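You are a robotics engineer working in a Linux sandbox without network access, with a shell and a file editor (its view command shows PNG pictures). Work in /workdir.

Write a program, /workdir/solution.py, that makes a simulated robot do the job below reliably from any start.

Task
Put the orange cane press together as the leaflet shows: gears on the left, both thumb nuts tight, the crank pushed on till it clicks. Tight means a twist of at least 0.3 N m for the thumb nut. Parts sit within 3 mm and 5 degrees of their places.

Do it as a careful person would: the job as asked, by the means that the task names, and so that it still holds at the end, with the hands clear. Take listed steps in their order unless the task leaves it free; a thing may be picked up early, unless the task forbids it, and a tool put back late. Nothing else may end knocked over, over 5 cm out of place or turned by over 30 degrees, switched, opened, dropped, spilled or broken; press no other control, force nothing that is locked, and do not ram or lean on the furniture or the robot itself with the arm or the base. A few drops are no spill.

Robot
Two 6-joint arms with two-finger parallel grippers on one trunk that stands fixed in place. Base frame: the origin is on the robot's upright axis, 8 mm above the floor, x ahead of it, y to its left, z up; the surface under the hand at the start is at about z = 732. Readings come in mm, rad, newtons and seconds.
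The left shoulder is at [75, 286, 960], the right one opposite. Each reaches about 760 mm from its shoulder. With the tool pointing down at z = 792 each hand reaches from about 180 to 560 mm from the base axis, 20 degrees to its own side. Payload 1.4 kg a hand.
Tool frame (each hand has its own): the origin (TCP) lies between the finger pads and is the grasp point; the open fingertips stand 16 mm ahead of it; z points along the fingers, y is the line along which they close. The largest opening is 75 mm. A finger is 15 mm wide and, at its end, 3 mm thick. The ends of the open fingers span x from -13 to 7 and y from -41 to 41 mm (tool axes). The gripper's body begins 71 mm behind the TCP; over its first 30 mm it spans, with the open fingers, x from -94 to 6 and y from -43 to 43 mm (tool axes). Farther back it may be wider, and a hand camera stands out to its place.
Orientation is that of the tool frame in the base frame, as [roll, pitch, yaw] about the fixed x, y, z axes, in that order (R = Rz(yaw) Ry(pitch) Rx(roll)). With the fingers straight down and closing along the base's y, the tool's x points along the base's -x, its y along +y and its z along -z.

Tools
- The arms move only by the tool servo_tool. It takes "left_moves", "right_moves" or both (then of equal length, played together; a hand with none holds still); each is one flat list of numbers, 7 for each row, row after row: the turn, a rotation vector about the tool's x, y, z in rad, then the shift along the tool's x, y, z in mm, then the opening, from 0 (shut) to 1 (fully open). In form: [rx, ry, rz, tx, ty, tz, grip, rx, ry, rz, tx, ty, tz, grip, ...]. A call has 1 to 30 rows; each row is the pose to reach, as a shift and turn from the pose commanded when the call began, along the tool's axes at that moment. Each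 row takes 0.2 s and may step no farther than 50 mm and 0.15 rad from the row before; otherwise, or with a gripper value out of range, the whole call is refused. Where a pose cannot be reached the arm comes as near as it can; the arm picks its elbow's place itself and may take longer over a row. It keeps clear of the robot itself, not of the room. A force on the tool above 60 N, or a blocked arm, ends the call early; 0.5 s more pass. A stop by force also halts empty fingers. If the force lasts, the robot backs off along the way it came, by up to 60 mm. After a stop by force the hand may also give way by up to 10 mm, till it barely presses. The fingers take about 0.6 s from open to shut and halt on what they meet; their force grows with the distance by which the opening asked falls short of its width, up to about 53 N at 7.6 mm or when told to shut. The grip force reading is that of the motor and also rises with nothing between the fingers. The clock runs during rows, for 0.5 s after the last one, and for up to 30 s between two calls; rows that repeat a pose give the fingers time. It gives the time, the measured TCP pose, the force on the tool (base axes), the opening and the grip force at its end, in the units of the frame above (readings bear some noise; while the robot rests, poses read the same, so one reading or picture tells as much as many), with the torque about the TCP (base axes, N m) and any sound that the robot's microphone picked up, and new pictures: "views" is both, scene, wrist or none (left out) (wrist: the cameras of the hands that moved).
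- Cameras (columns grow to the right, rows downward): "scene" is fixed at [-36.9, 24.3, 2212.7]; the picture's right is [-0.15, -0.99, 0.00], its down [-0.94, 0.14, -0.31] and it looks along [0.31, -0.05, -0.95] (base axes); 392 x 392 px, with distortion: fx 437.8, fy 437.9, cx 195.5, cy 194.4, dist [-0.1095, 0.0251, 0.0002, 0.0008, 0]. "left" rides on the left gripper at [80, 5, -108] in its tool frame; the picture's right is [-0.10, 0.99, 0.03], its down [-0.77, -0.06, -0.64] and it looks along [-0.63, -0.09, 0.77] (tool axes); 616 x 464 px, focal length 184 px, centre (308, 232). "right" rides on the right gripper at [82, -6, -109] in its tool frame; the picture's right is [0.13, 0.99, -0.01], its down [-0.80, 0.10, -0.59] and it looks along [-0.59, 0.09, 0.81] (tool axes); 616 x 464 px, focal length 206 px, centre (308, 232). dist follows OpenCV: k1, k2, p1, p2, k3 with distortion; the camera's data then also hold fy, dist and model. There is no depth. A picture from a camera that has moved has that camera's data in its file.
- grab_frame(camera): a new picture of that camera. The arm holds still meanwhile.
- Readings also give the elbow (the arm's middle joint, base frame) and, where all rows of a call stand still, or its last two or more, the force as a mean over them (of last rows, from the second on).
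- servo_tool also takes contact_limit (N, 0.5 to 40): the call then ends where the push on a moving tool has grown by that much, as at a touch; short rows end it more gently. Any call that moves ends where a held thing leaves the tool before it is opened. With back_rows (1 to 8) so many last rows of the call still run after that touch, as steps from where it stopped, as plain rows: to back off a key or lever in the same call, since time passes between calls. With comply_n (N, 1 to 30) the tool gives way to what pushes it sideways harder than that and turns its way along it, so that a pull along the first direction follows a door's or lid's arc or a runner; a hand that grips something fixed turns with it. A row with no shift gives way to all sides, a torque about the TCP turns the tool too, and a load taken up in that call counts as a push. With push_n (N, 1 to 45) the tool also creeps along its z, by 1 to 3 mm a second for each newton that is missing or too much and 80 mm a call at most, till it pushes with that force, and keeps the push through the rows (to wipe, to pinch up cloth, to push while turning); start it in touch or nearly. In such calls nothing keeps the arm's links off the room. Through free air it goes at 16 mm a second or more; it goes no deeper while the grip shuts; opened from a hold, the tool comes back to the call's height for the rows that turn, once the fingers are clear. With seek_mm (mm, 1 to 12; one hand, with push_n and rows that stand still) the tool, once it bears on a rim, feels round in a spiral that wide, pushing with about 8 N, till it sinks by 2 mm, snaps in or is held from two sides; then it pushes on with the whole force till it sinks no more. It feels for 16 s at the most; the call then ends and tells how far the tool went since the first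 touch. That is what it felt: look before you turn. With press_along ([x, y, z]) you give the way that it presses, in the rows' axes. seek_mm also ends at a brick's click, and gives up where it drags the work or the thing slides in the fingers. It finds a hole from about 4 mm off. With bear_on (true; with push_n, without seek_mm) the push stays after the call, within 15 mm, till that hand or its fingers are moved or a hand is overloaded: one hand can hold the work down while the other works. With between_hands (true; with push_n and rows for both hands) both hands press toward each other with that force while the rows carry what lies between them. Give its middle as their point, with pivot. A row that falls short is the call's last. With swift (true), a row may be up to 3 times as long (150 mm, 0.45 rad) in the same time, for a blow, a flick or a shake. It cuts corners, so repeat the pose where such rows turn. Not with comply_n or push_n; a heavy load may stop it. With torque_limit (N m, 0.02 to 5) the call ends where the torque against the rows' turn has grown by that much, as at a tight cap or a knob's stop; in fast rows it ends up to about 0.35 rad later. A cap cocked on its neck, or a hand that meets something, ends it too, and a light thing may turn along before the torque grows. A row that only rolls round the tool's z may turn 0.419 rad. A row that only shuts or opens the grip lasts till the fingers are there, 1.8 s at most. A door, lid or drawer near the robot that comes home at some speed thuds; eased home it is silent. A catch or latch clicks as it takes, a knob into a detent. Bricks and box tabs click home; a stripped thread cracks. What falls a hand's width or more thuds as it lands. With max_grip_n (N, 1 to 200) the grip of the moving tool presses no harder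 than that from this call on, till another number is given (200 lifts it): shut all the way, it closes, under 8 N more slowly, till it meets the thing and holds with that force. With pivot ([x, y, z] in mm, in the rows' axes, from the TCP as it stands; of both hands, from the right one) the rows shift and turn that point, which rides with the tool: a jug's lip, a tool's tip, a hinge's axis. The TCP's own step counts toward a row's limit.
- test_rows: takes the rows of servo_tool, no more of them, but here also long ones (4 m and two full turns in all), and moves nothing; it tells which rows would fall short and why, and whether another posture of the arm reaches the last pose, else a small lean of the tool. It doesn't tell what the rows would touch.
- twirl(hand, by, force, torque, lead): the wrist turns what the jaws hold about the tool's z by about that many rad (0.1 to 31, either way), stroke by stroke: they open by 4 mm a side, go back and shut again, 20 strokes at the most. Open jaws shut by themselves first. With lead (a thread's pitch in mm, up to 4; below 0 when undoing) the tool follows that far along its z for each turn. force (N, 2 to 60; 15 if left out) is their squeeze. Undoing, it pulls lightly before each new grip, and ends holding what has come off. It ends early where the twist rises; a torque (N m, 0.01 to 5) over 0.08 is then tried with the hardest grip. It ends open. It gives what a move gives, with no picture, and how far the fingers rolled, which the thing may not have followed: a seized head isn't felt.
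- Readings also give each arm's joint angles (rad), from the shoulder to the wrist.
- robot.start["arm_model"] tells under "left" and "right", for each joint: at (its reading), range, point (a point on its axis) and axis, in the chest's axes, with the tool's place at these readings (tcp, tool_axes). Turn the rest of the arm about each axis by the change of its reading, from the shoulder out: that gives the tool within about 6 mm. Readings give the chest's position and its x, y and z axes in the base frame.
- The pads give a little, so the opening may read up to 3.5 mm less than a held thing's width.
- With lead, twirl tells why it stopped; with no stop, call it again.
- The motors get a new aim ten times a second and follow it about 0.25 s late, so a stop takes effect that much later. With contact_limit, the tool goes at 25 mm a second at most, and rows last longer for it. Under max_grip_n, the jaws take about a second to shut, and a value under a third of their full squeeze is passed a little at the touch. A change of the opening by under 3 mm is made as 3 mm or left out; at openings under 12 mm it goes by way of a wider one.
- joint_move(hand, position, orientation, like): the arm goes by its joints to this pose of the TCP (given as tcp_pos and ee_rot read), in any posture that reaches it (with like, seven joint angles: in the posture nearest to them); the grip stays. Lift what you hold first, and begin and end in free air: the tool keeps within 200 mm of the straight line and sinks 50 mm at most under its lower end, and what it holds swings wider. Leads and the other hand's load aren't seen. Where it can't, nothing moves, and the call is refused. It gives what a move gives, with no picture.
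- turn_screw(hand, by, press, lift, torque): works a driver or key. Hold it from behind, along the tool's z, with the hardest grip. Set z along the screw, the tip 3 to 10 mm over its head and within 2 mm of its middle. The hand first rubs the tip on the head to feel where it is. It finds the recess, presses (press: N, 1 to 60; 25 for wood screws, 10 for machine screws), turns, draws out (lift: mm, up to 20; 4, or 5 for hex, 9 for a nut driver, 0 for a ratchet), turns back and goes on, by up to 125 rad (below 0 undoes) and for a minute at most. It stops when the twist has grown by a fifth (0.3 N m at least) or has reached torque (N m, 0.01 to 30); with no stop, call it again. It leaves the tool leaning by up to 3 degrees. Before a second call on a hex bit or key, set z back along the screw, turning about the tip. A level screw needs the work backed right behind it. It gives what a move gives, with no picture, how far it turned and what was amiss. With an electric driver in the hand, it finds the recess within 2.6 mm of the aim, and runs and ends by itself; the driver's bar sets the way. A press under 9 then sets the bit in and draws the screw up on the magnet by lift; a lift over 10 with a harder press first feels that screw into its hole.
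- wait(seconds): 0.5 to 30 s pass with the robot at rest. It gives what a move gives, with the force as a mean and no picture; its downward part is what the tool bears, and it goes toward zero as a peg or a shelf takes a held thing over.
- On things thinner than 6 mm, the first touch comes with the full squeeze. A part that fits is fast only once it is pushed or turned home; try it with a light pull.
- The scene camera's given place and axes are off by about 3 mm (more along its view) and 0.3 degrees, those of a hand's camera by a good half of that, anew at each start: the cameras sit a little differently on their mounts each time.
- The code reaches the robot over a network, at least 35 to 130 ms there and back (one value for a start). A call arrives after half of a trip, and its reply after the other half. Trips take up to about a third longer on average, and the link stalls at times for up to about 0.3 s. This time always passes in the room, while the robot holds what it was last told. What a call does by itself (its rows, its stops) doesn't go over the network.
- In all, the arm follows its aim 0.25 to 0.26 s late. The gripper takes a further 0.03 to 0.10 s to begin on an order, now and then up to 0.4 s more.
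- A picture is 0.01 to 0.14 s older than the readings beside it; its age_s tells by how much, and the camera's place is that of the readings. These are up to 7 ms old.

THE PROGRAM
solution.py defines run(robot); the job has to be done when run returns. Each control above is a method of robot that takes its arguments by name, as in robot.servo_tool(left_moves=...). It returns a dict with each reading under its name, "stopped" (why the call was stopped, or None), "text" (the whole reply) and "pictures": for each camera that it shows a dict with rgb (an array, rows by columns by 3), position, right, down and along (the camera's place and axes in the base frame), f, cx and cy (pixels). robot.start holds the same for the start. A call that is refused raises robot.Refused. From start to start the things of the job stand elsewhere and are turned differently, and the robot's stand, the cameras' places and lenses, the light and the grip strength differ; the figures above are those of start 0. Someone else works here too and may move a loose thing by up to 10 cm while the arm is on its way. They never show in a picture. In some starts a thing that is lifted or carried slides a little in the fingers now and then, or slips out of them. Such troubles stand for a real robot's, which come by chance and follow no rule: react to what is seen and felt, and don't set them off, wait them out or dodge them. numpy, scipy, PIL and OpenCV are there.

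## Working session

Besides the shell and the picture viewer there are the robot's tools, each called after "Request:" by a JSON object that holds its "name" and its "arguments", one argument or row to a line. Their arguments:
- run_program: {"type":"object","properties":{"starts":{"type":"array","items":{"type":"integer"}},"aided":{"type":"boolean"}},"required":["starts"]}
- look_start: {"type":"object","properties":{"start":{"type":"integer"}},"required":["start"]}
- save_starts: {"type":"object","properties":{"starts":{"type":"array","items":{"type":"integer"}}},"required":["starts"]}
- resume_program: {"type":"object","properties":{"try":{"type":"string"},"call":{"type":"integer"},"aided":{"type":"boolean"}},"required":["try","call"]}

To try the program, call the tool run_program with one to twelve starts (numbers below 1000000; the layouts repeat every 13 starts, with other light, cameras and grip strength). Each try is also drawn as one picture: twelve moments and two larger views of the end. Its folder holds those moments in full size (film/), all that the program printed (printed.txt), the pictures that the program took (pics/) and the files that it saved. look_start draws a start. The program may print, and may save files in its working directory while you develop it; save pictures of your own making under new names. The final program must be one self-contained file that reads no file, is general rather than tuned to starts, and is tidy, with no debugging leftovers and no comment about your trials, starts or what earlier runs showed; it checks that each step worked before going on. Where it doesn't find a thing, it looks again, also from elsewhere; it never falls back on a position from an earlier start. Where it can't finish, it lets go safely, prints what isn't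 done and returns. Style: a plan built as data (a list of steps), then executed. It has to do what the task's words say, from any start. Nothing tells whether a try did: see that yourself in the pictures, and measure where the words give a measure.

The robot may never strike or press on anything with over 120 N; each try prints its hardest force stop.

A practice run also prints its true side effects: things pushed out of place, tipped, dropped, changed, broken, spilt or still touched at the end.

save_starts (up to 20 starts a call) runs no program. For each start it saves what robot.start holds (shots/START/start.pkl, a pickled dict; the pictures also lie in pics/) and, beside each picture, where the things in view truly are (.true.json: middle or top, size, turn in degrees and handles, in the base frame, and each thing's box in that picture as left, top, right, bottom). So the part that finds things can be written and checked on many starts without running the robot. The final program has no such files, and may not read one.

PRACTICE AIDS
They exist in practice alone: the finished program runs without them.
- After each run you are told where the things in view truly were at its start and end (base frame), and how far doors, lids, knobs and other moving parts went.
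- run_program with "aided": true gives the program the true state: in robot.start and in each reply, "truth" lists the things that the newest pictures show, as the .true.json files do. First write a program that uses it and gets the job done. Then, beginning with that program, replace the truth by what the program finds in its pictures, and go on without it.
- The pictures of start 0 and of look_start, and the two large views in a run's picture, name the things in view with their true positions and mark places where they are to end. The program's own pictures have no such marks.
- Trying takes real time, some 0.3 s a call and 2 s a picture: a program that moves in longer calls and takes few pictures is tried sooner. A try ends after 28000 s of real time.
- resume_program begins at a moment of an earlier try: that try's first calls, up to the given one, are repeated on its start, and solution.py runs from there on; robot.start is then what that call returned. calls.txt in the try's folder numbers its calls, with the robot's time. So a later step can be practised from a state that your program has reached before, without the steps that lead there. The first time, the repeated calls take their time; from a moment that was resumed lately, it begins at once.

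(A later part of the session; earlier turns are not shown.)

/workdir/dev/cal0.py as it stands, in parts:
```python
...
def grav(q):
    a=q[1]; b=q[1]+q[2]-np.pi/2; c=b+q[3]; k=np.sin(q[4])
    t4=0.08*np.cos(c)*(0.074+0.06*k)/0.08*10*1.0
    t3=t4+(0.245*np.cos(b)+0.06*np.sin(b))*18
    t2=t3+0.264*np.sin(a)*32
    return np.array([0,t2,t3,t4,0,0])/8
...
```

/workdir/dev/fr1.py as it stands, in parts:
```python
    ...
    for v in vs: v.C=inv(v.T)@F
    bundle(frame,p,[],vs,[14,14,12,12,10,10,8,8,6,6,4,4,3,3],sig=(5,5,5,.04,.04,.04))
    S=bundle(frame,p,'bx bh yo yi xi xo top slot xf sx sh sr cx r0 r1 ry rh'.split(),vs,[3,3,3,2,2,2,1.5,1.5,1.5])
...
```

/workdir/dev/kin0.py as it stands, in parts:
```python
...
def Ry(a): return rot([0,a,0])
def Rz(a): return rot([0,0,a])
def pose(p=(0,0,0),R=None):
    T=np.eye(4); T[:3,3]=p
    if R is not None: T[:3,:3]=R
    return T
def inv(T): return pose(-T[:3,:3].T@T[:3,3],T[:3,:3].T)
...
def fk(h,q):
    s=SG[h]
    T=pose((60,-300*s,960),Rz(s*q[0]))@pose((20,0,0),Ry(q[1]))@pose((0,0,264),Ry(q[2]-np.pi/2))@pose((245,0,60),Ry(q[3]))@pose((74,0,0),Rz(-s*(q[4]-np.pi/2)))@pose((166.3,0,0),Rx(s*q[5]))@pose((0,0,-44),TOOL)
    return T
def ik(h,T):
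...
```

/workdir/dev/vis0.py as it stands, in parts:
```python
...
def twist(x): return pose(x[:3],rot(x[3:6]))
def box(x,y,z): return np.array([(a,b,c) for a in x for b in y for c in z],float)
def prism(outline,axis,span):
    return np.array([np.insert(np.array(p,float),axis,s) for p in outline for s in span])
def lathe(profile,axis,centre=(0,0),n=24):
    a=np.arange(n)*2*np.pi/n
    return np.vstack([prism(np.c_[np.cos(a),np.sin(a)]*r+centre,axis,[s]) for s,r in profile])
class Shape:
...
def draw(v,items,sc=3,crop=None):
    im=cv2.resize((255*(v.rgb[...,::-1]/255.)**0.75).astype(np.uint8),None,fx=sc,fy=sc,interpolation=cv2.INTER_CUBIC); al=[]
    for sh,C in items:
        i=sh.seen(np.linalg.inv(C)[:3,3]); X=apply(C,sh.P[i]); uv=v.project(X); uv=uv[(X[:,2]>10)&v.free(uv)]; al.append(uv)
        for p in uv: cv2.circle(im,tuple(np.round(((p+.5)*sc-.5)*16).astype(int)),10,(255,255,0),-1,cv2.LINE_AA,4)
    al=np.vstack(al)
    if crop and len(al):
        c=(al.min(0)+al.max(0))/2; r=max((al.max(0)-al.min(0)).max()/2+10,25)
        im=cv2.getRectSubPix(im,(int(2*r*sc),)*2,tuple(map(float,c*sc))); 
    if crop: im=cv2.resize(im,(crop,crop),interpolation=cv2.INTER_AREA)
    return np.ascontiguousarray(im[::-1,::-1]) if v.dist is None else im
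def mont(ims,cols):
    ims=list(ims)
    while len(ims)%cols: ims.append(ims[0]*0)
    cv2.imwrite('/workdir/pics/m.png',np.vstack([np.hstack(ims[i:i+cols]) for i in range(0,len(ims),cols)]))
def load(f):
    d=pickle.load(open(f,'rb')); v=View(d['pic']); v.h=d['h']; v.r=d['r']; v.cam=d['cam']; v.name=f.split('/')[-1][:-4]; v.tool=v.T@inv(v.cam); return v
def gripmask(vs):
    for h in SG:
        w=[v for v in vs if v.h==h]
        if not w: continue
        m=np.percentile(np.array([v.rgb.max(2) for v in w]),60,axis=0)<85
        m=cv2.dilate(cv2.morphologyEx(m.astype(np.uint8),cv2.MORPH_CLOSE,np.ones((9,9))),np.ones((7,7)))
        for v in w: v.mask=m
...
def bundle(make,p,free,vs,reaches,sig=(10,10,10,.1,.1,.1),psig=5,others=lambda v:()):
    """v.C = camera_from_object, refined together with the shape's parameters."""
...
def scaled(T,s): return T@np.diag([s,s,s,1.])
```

View /workdir/pics/m.png

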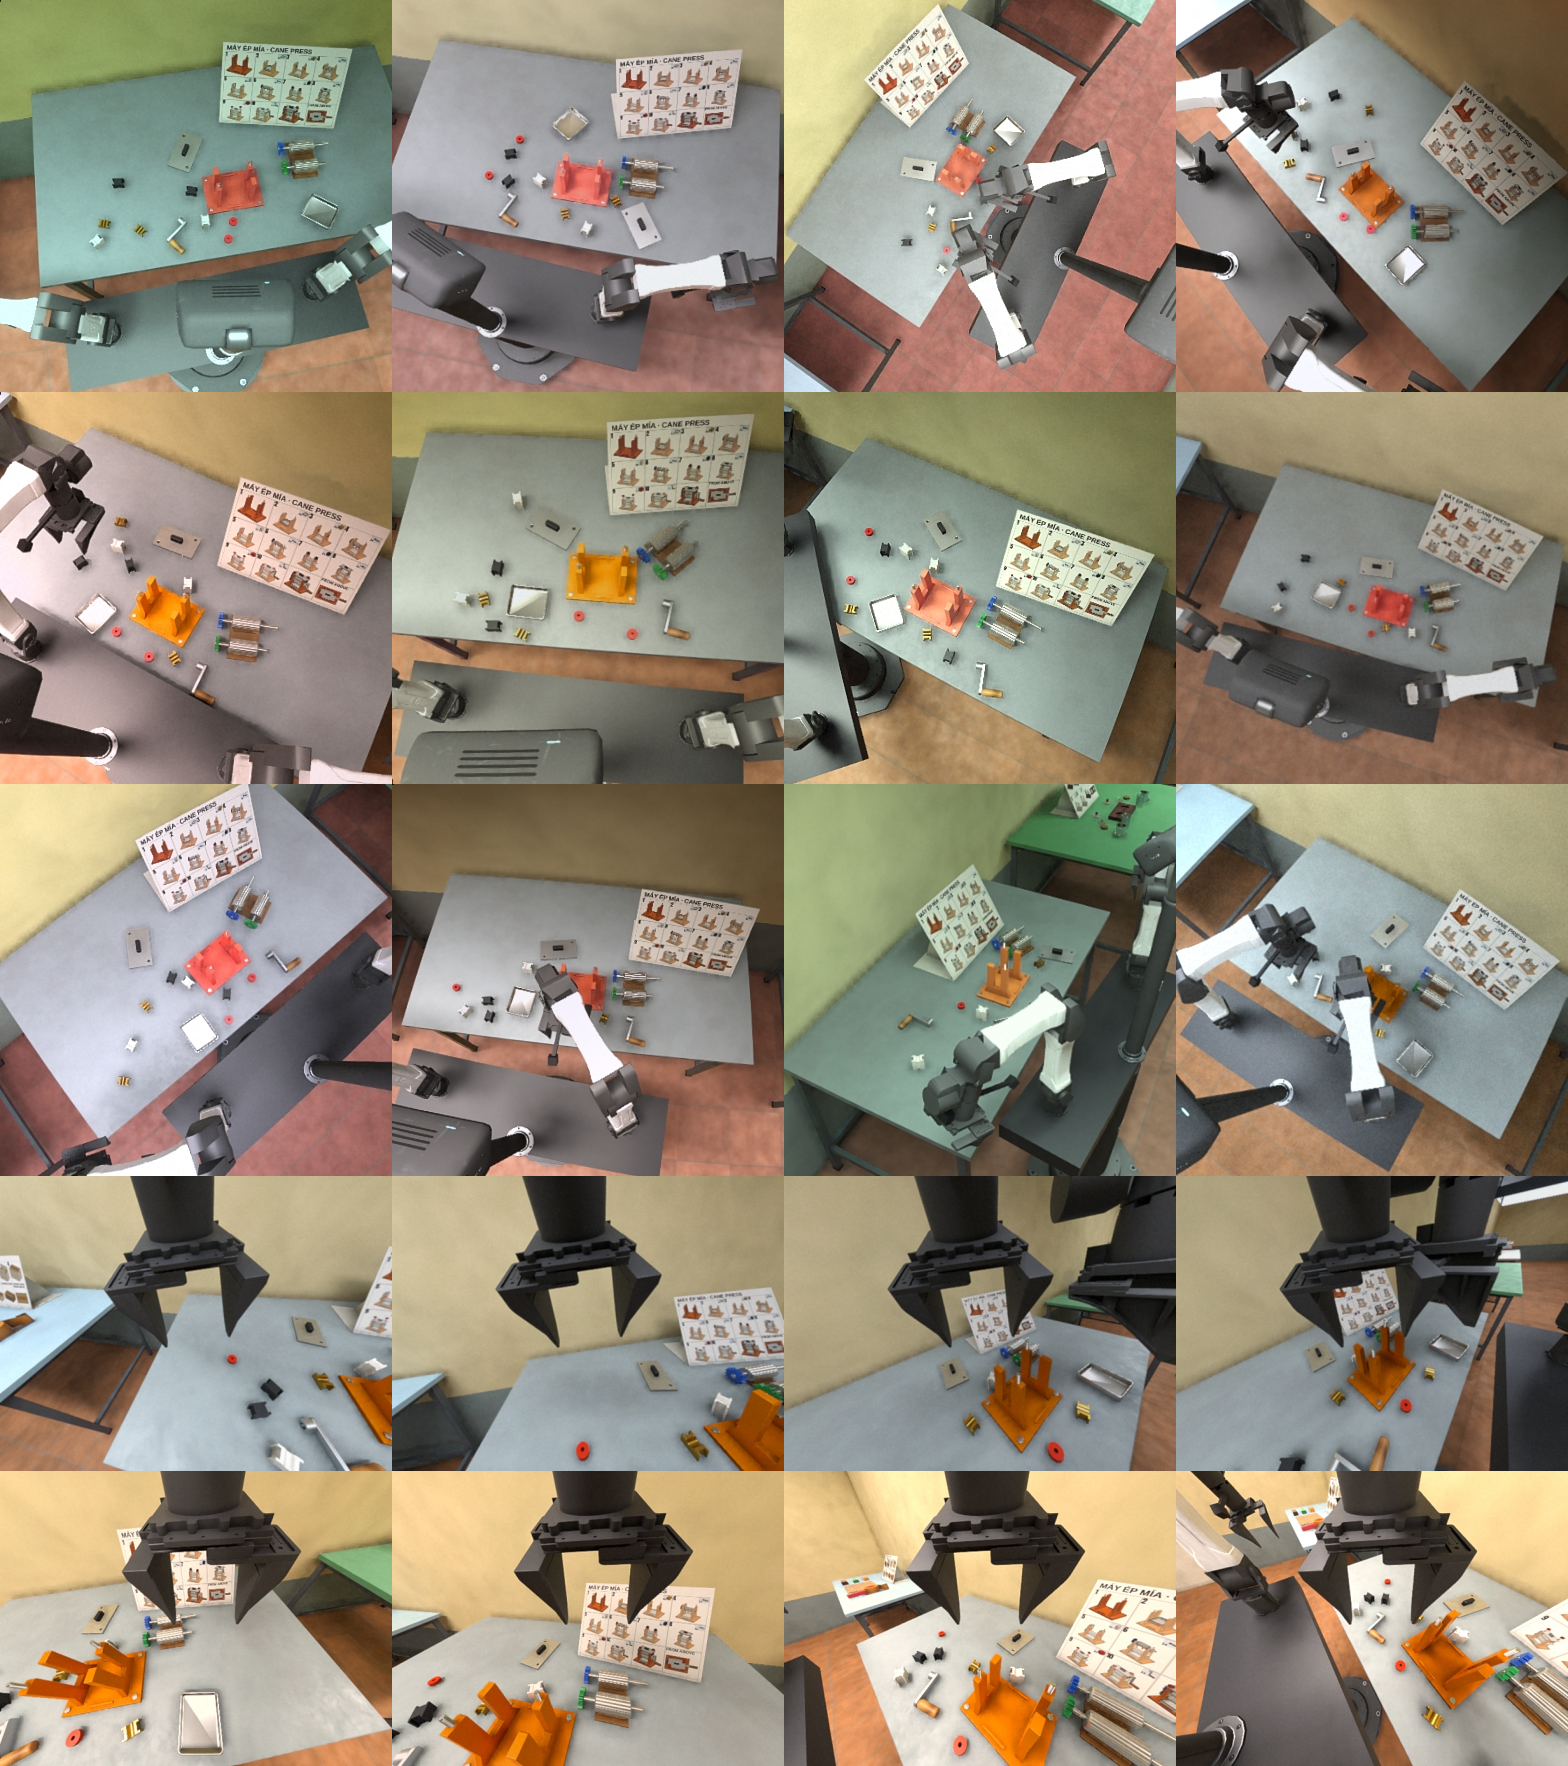

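```bash
cd /workdir/dev; cat > pa0.py <<'EOF'
import io,contextlib
with contextlib.redirect_stdout(io.StringIO()): import cal0
from vis0 import *
def truecam(v):
    y=cal0.s.x[5:].reshape(2,-1)[int(v.h=='right')]; q=ik(v.h,v.tool)
    return fk(v.h,q+y[:6]+y[12:18]*cal0.grav(q))@twist(y[6:12])@v.cam
def rollers(R,B,ch,r,g0,g1,gr,eg,eb,sp,az,rx,ry,rh,w0,w1,wl,wh):
    S=[box((-rx,rx),(-ry,ry),(0,rh))]
    for x,e in((-sp,eg),(sp,eb)):
        S+=[lathe([(-B,R-ch),(ch-B,R),(B-ch,R),(B,R-ch)],1,(x,az)),lathe([(-e,r-1),(1-e,r),(g0+1,r)],1,(x,az),16),lathe([(g0,gr),(g1,gr)],1,(x,az))]
        S+=[box((x+s*w0,x+s*w1),(-wl,wl),(rh,wh)) for s in(-1,1)]
    return Shape(S,3)
def crank(hl,hr,t,w,a0,a1,L,wr,wl,n0,n1):
    return Shape([lathe([(0,hr),(-hl,hr)],1),prism([(x,z) for x,z in[(w,a0-6),(w-6,a0),(6-w,a0),(-w,a0-6),(-w,6-a1),(6-w,-a1),(w-6,-a1),(w,6-a1)]],1,(-hl,-hl-t)),
       lathe([(-hl-t,n0),(-hl-t-n1,wr),(-hl-t-wl+4,wr),(-hl-t-wl,wr-3)],1,(0,-L))],2)
def pan(a,b,h,t,c):
    o=[(a,b-c),(a-c*.3,b-c*.3),(a-c,b)]; i=[(a-t,b-c),(a-c*.3-t*.7,b-c*.3-t*.7),(a-c,b-t)]
    ring=lambda q:np.array(q+[(-x,y) for x,y in q[::-1]]+[(-x,-y) for x,y in q]+[(x,-y) for x,y in q[::-1]]); o,i=ring(o),ring(i)
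    return Shape([prism(i,2,(0,2))]+[prism([o[k-1],o[k],i[k],i[k-1]],2,(0,h)) for k in range(12)],3)
def plate(t,hx,hy,H,hr,a,b):
    return Shape([box((-a,a),(-b,b),(0,t)),box((-hx,hx),(-hy,hy),(t,H))],3,[(np.array([s*29,-s*58,t]),2,hr) for s in(-1,1)])
def bearing(H,W,T,G,C,r,d,up,dn):
    S=[]; pr=[(0,d),(r*.4,d*.83),(r*.7,d*.47),(r,0)]
    for sx in(-1,1):
        S.append(box((sx*r,sx*C),(-T,T),(0,H)))
        for sy in(-1,1): S.append(box((sx*C,sx*W),(sy*G,sy*T),(0,H)))
        for (x0,h0),(x1,h1) in zip(pr,pr[1:]): S.append(prism([(sx*x0,dn*h0),(sx*x1,dn*h1),(sx*x0,H-up*h0),(sx*x1,H-up*h1)],1,(-T,T)))
    return Shape(S,1.5)
al=[load(f) for f in sorted(glob.glob('../runs/008_start43/*.pkl'))]; gripmask(al); ims=[]
for names,F,make,p,free,show in [
 (('green','blue','gear'),pose([396,-178,740],Rz(np.radians(20-10))),rollers,dict(R=22,B=43,ch=3,r=6,g0=75,g1=87,gr=24,eg=72,eb=99,sp=38,az=33,rx=66,ry=42,rh=8,w0=13,w1=18,wl=30,wh=17),'R B r g0 g1 eg eb az rx ry rh w1 wl wh',[0,6,12,16,19]),
 (('crank0','crank2','crank5','crank6','crank7'),pose([226+36,-142+43.5,751.3],Rz(np.radians(2))@Ry(np.pi/2)),crank,dict(hl=22,hr=11,t=8,w=12,a0=12,a1=88,L=76,wr=12,wl=62,n0=7,n1=8),'hl hr t w a0 L wr wl',[0,1,2,4]),
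 (('pan3','pan4','pan5','pan6','pan7'),pose([312,319,740],Rz(np.radians(-13))),pan,dict(a=55,b=47,h=24,t=2,c=7),'t c',[0,2]),
 (('plate',),pose([588,159,740],Rz(np.radians(4))),plate,dict(t=6,hx=7.5,hy=22,H=30,hr=5.5,a=43,b=75),'t hx hy',[2,3]),
 (('white',),pose([475,311,740],Rz(np.radians(101))),bearing,dict(H=46.2,W=20,T=12.5,G=8.6,C=14,r=8,d=5,up=1,dn=1),'r d G',[3,4])]:
    vs=[v for v in al if v.name.startswith(names)]
    for v in vs: v.C=inv(truecam(v))@scaled(F,.941)
    sg=(4,4,1.5,.01,.01,.1)
    with contextlib.redirect_stdout(io.StringIO()): bundle(make,p,[],vs,[8,8,6,6,4,4,3,3],sig=sg)
    S=bundle(make,p,free.split(),vs,[4,4,3,3,3,2,2,2,1.5,1.5,1.5],sig=sg)
    print(np.median([v.x for v in vs],0))
    ims+=[draw(vs[k],[(S,vs[k].C)],3 if make!=bearing else 4,380) for k in show]
mont(ims,5)
EOF
sed -i 's/astype(int)),10,(255,255,0)/astype(int)),20,(255,0,255)/' vis0.py; time python3 pa0.py
```

```text
{'R': 21.59, 'B': 43.0, 'r': 5.9, 'g0': 74.27, 'g1': 87.24, 'eg': 71.35, 'eb': 97.26, 'az': 31.55, 'rx': 64.86, 'ry': 42.44, 'rh': 6.57, 'w1': 17.31, 'wl': 31.38, 'wh': 15.36} rms 0.504
[-0.5   0.43 -0.16  0.   -0.    0.02]
{'hl': 21.51, 'hr': 12.25, 't': 7.45, 'w': 12.02, 'a0': 13.87, 'L': 76.9, 'wr': 12.2, 'wl': 60.34} rms 0.308
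[ 4.6   0.51 -1.26 -0.   -0.    0.11]
{'t': 0.02, 'c': 4.07} rms 0.359
[ 6.9   3.14 -4.08  0.04 -0.01 -0.  ]
{'t': 7.87, 'hx': 6.72, 'hy': 21.38} rms 0.259
[ 0.08 -4.37 -2.48  0.   -0.    0.  ]
{'r': 8.38, 'd': 6.46, 'G': 8.59} rms 0.261
[-3.28 -0.76 -0.73 -0.   -0.    0.  ]
real	0m30.368s
user	0m45.555s
sys	0m0.609s
```

View /workdir/pics/m.png

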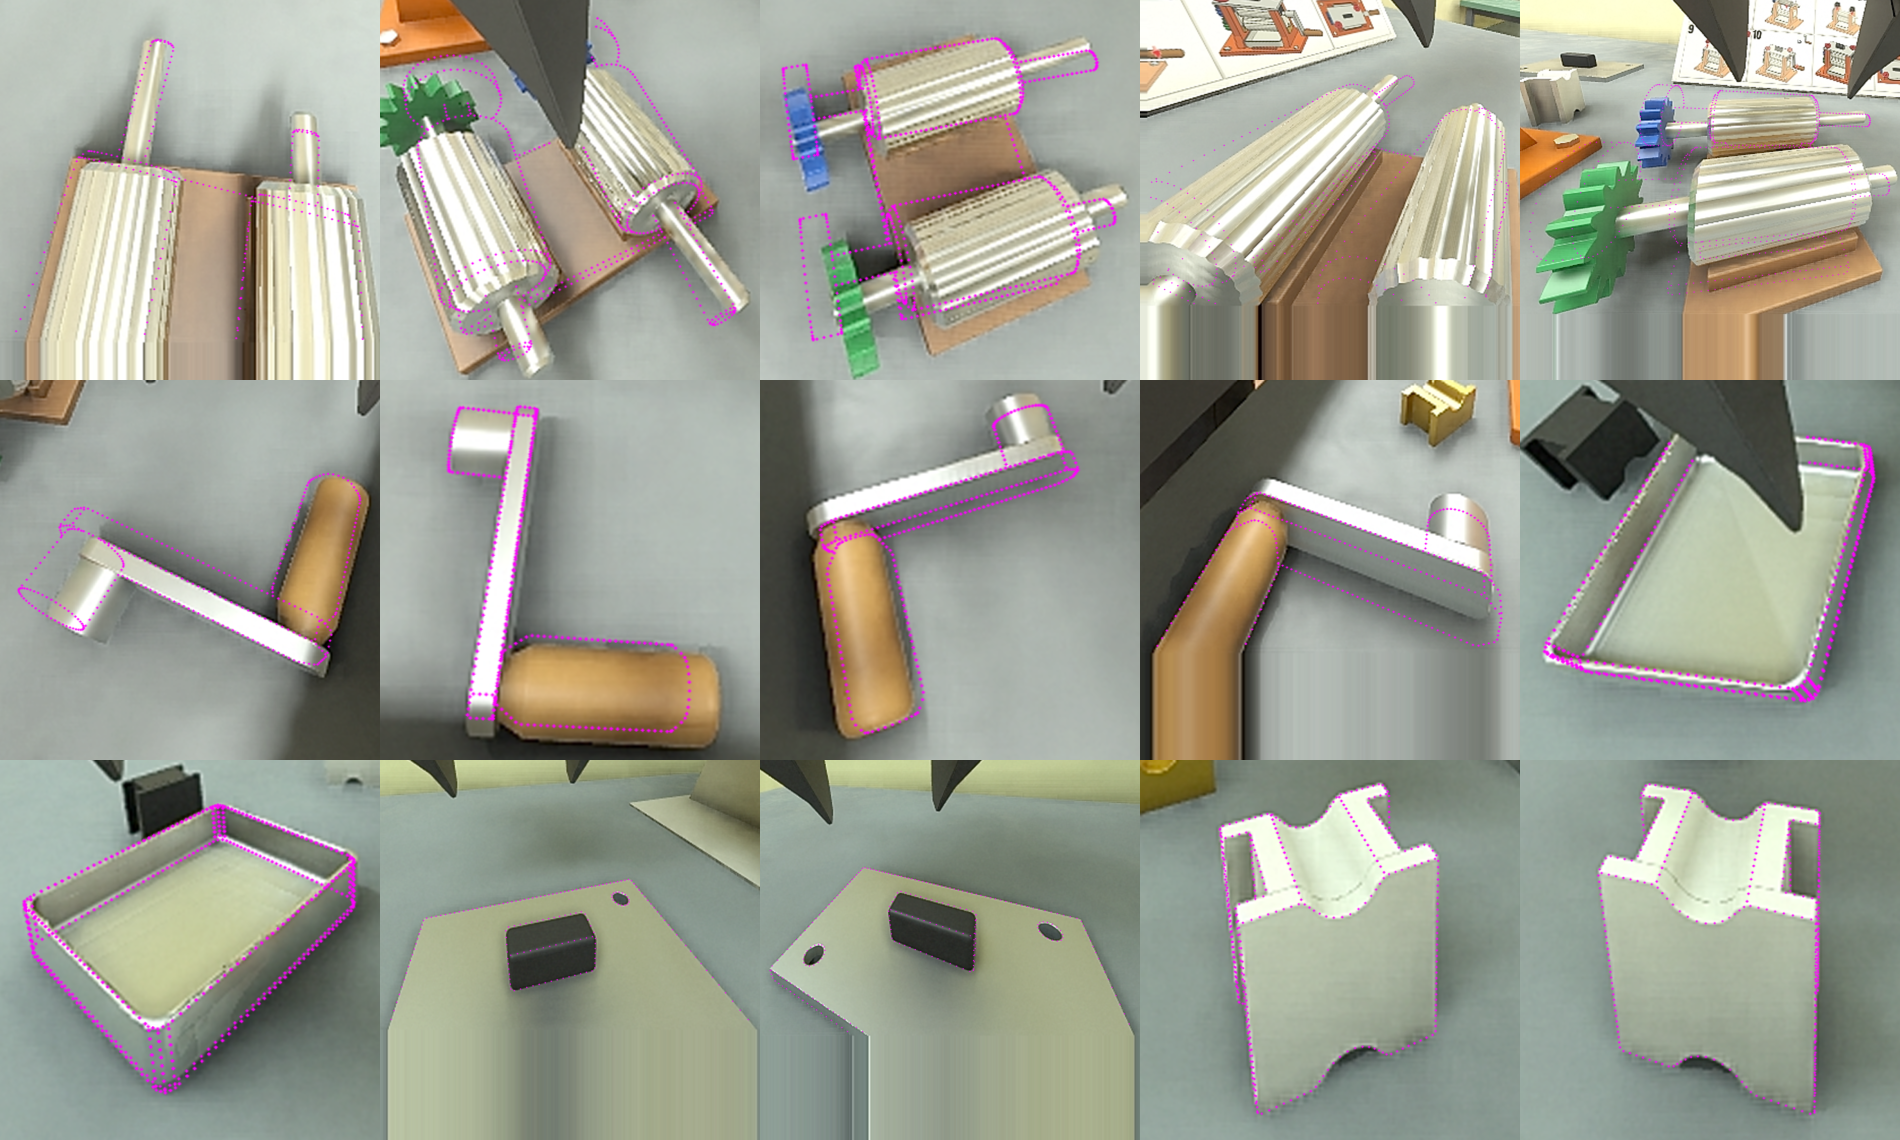

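```bash
cd /workdir/dev; python3 - <<'EOF'
s=open('pa0.py').read()
s=s.replace("20-10","20").replace("pose([226+36,-142+43.5,751.3],Rz(np.radians(2))","pose([226+30,-142+48,754],Rz(np.radians(9))").replace("'r d G',[3,4])]:","'r d G',[3,4])][:2]:").replace("sg=(4,4,1.5,.01,.01,.1)","sg=(4,4,4,.03,.03,.03)").replace("[8,8,6,6,4,4,3,3]","[14,14,12,12,10,10,8,8,6,6,4,4,3,3]").replace("[0,1,2,4]","[0,1,2,3,4]")
open('pa0.py','w').write(s)
EOF
python3 pa0.py
```

```text
{'R': 21.94, 'B': 43.47, 'r': 5.95, 'g0': 73.85, 'g1': 85.64, 'eg': 71.75, 'eb': 99.06, 'az': 33.86, 'rx': 64.82, 'ry': 42.31, 'rh': 9.28, 'w1': 17.17, 'wl': 30.19, 'wh': 19.28} rms 0.416
[-3.92 -1.74 -3.98 -0.01 -0.   -0.  ]
{'hl': 20.25, 'hr': 12.11, 't': 7.59, 'w': 11.66, 'a0': 12.54, 'L': 76.71, 'wr': 12.2, 'wl': 65.52} rms 0.293
[ 2.75 -1.    1.38  0.12 -0.    0.02]
```

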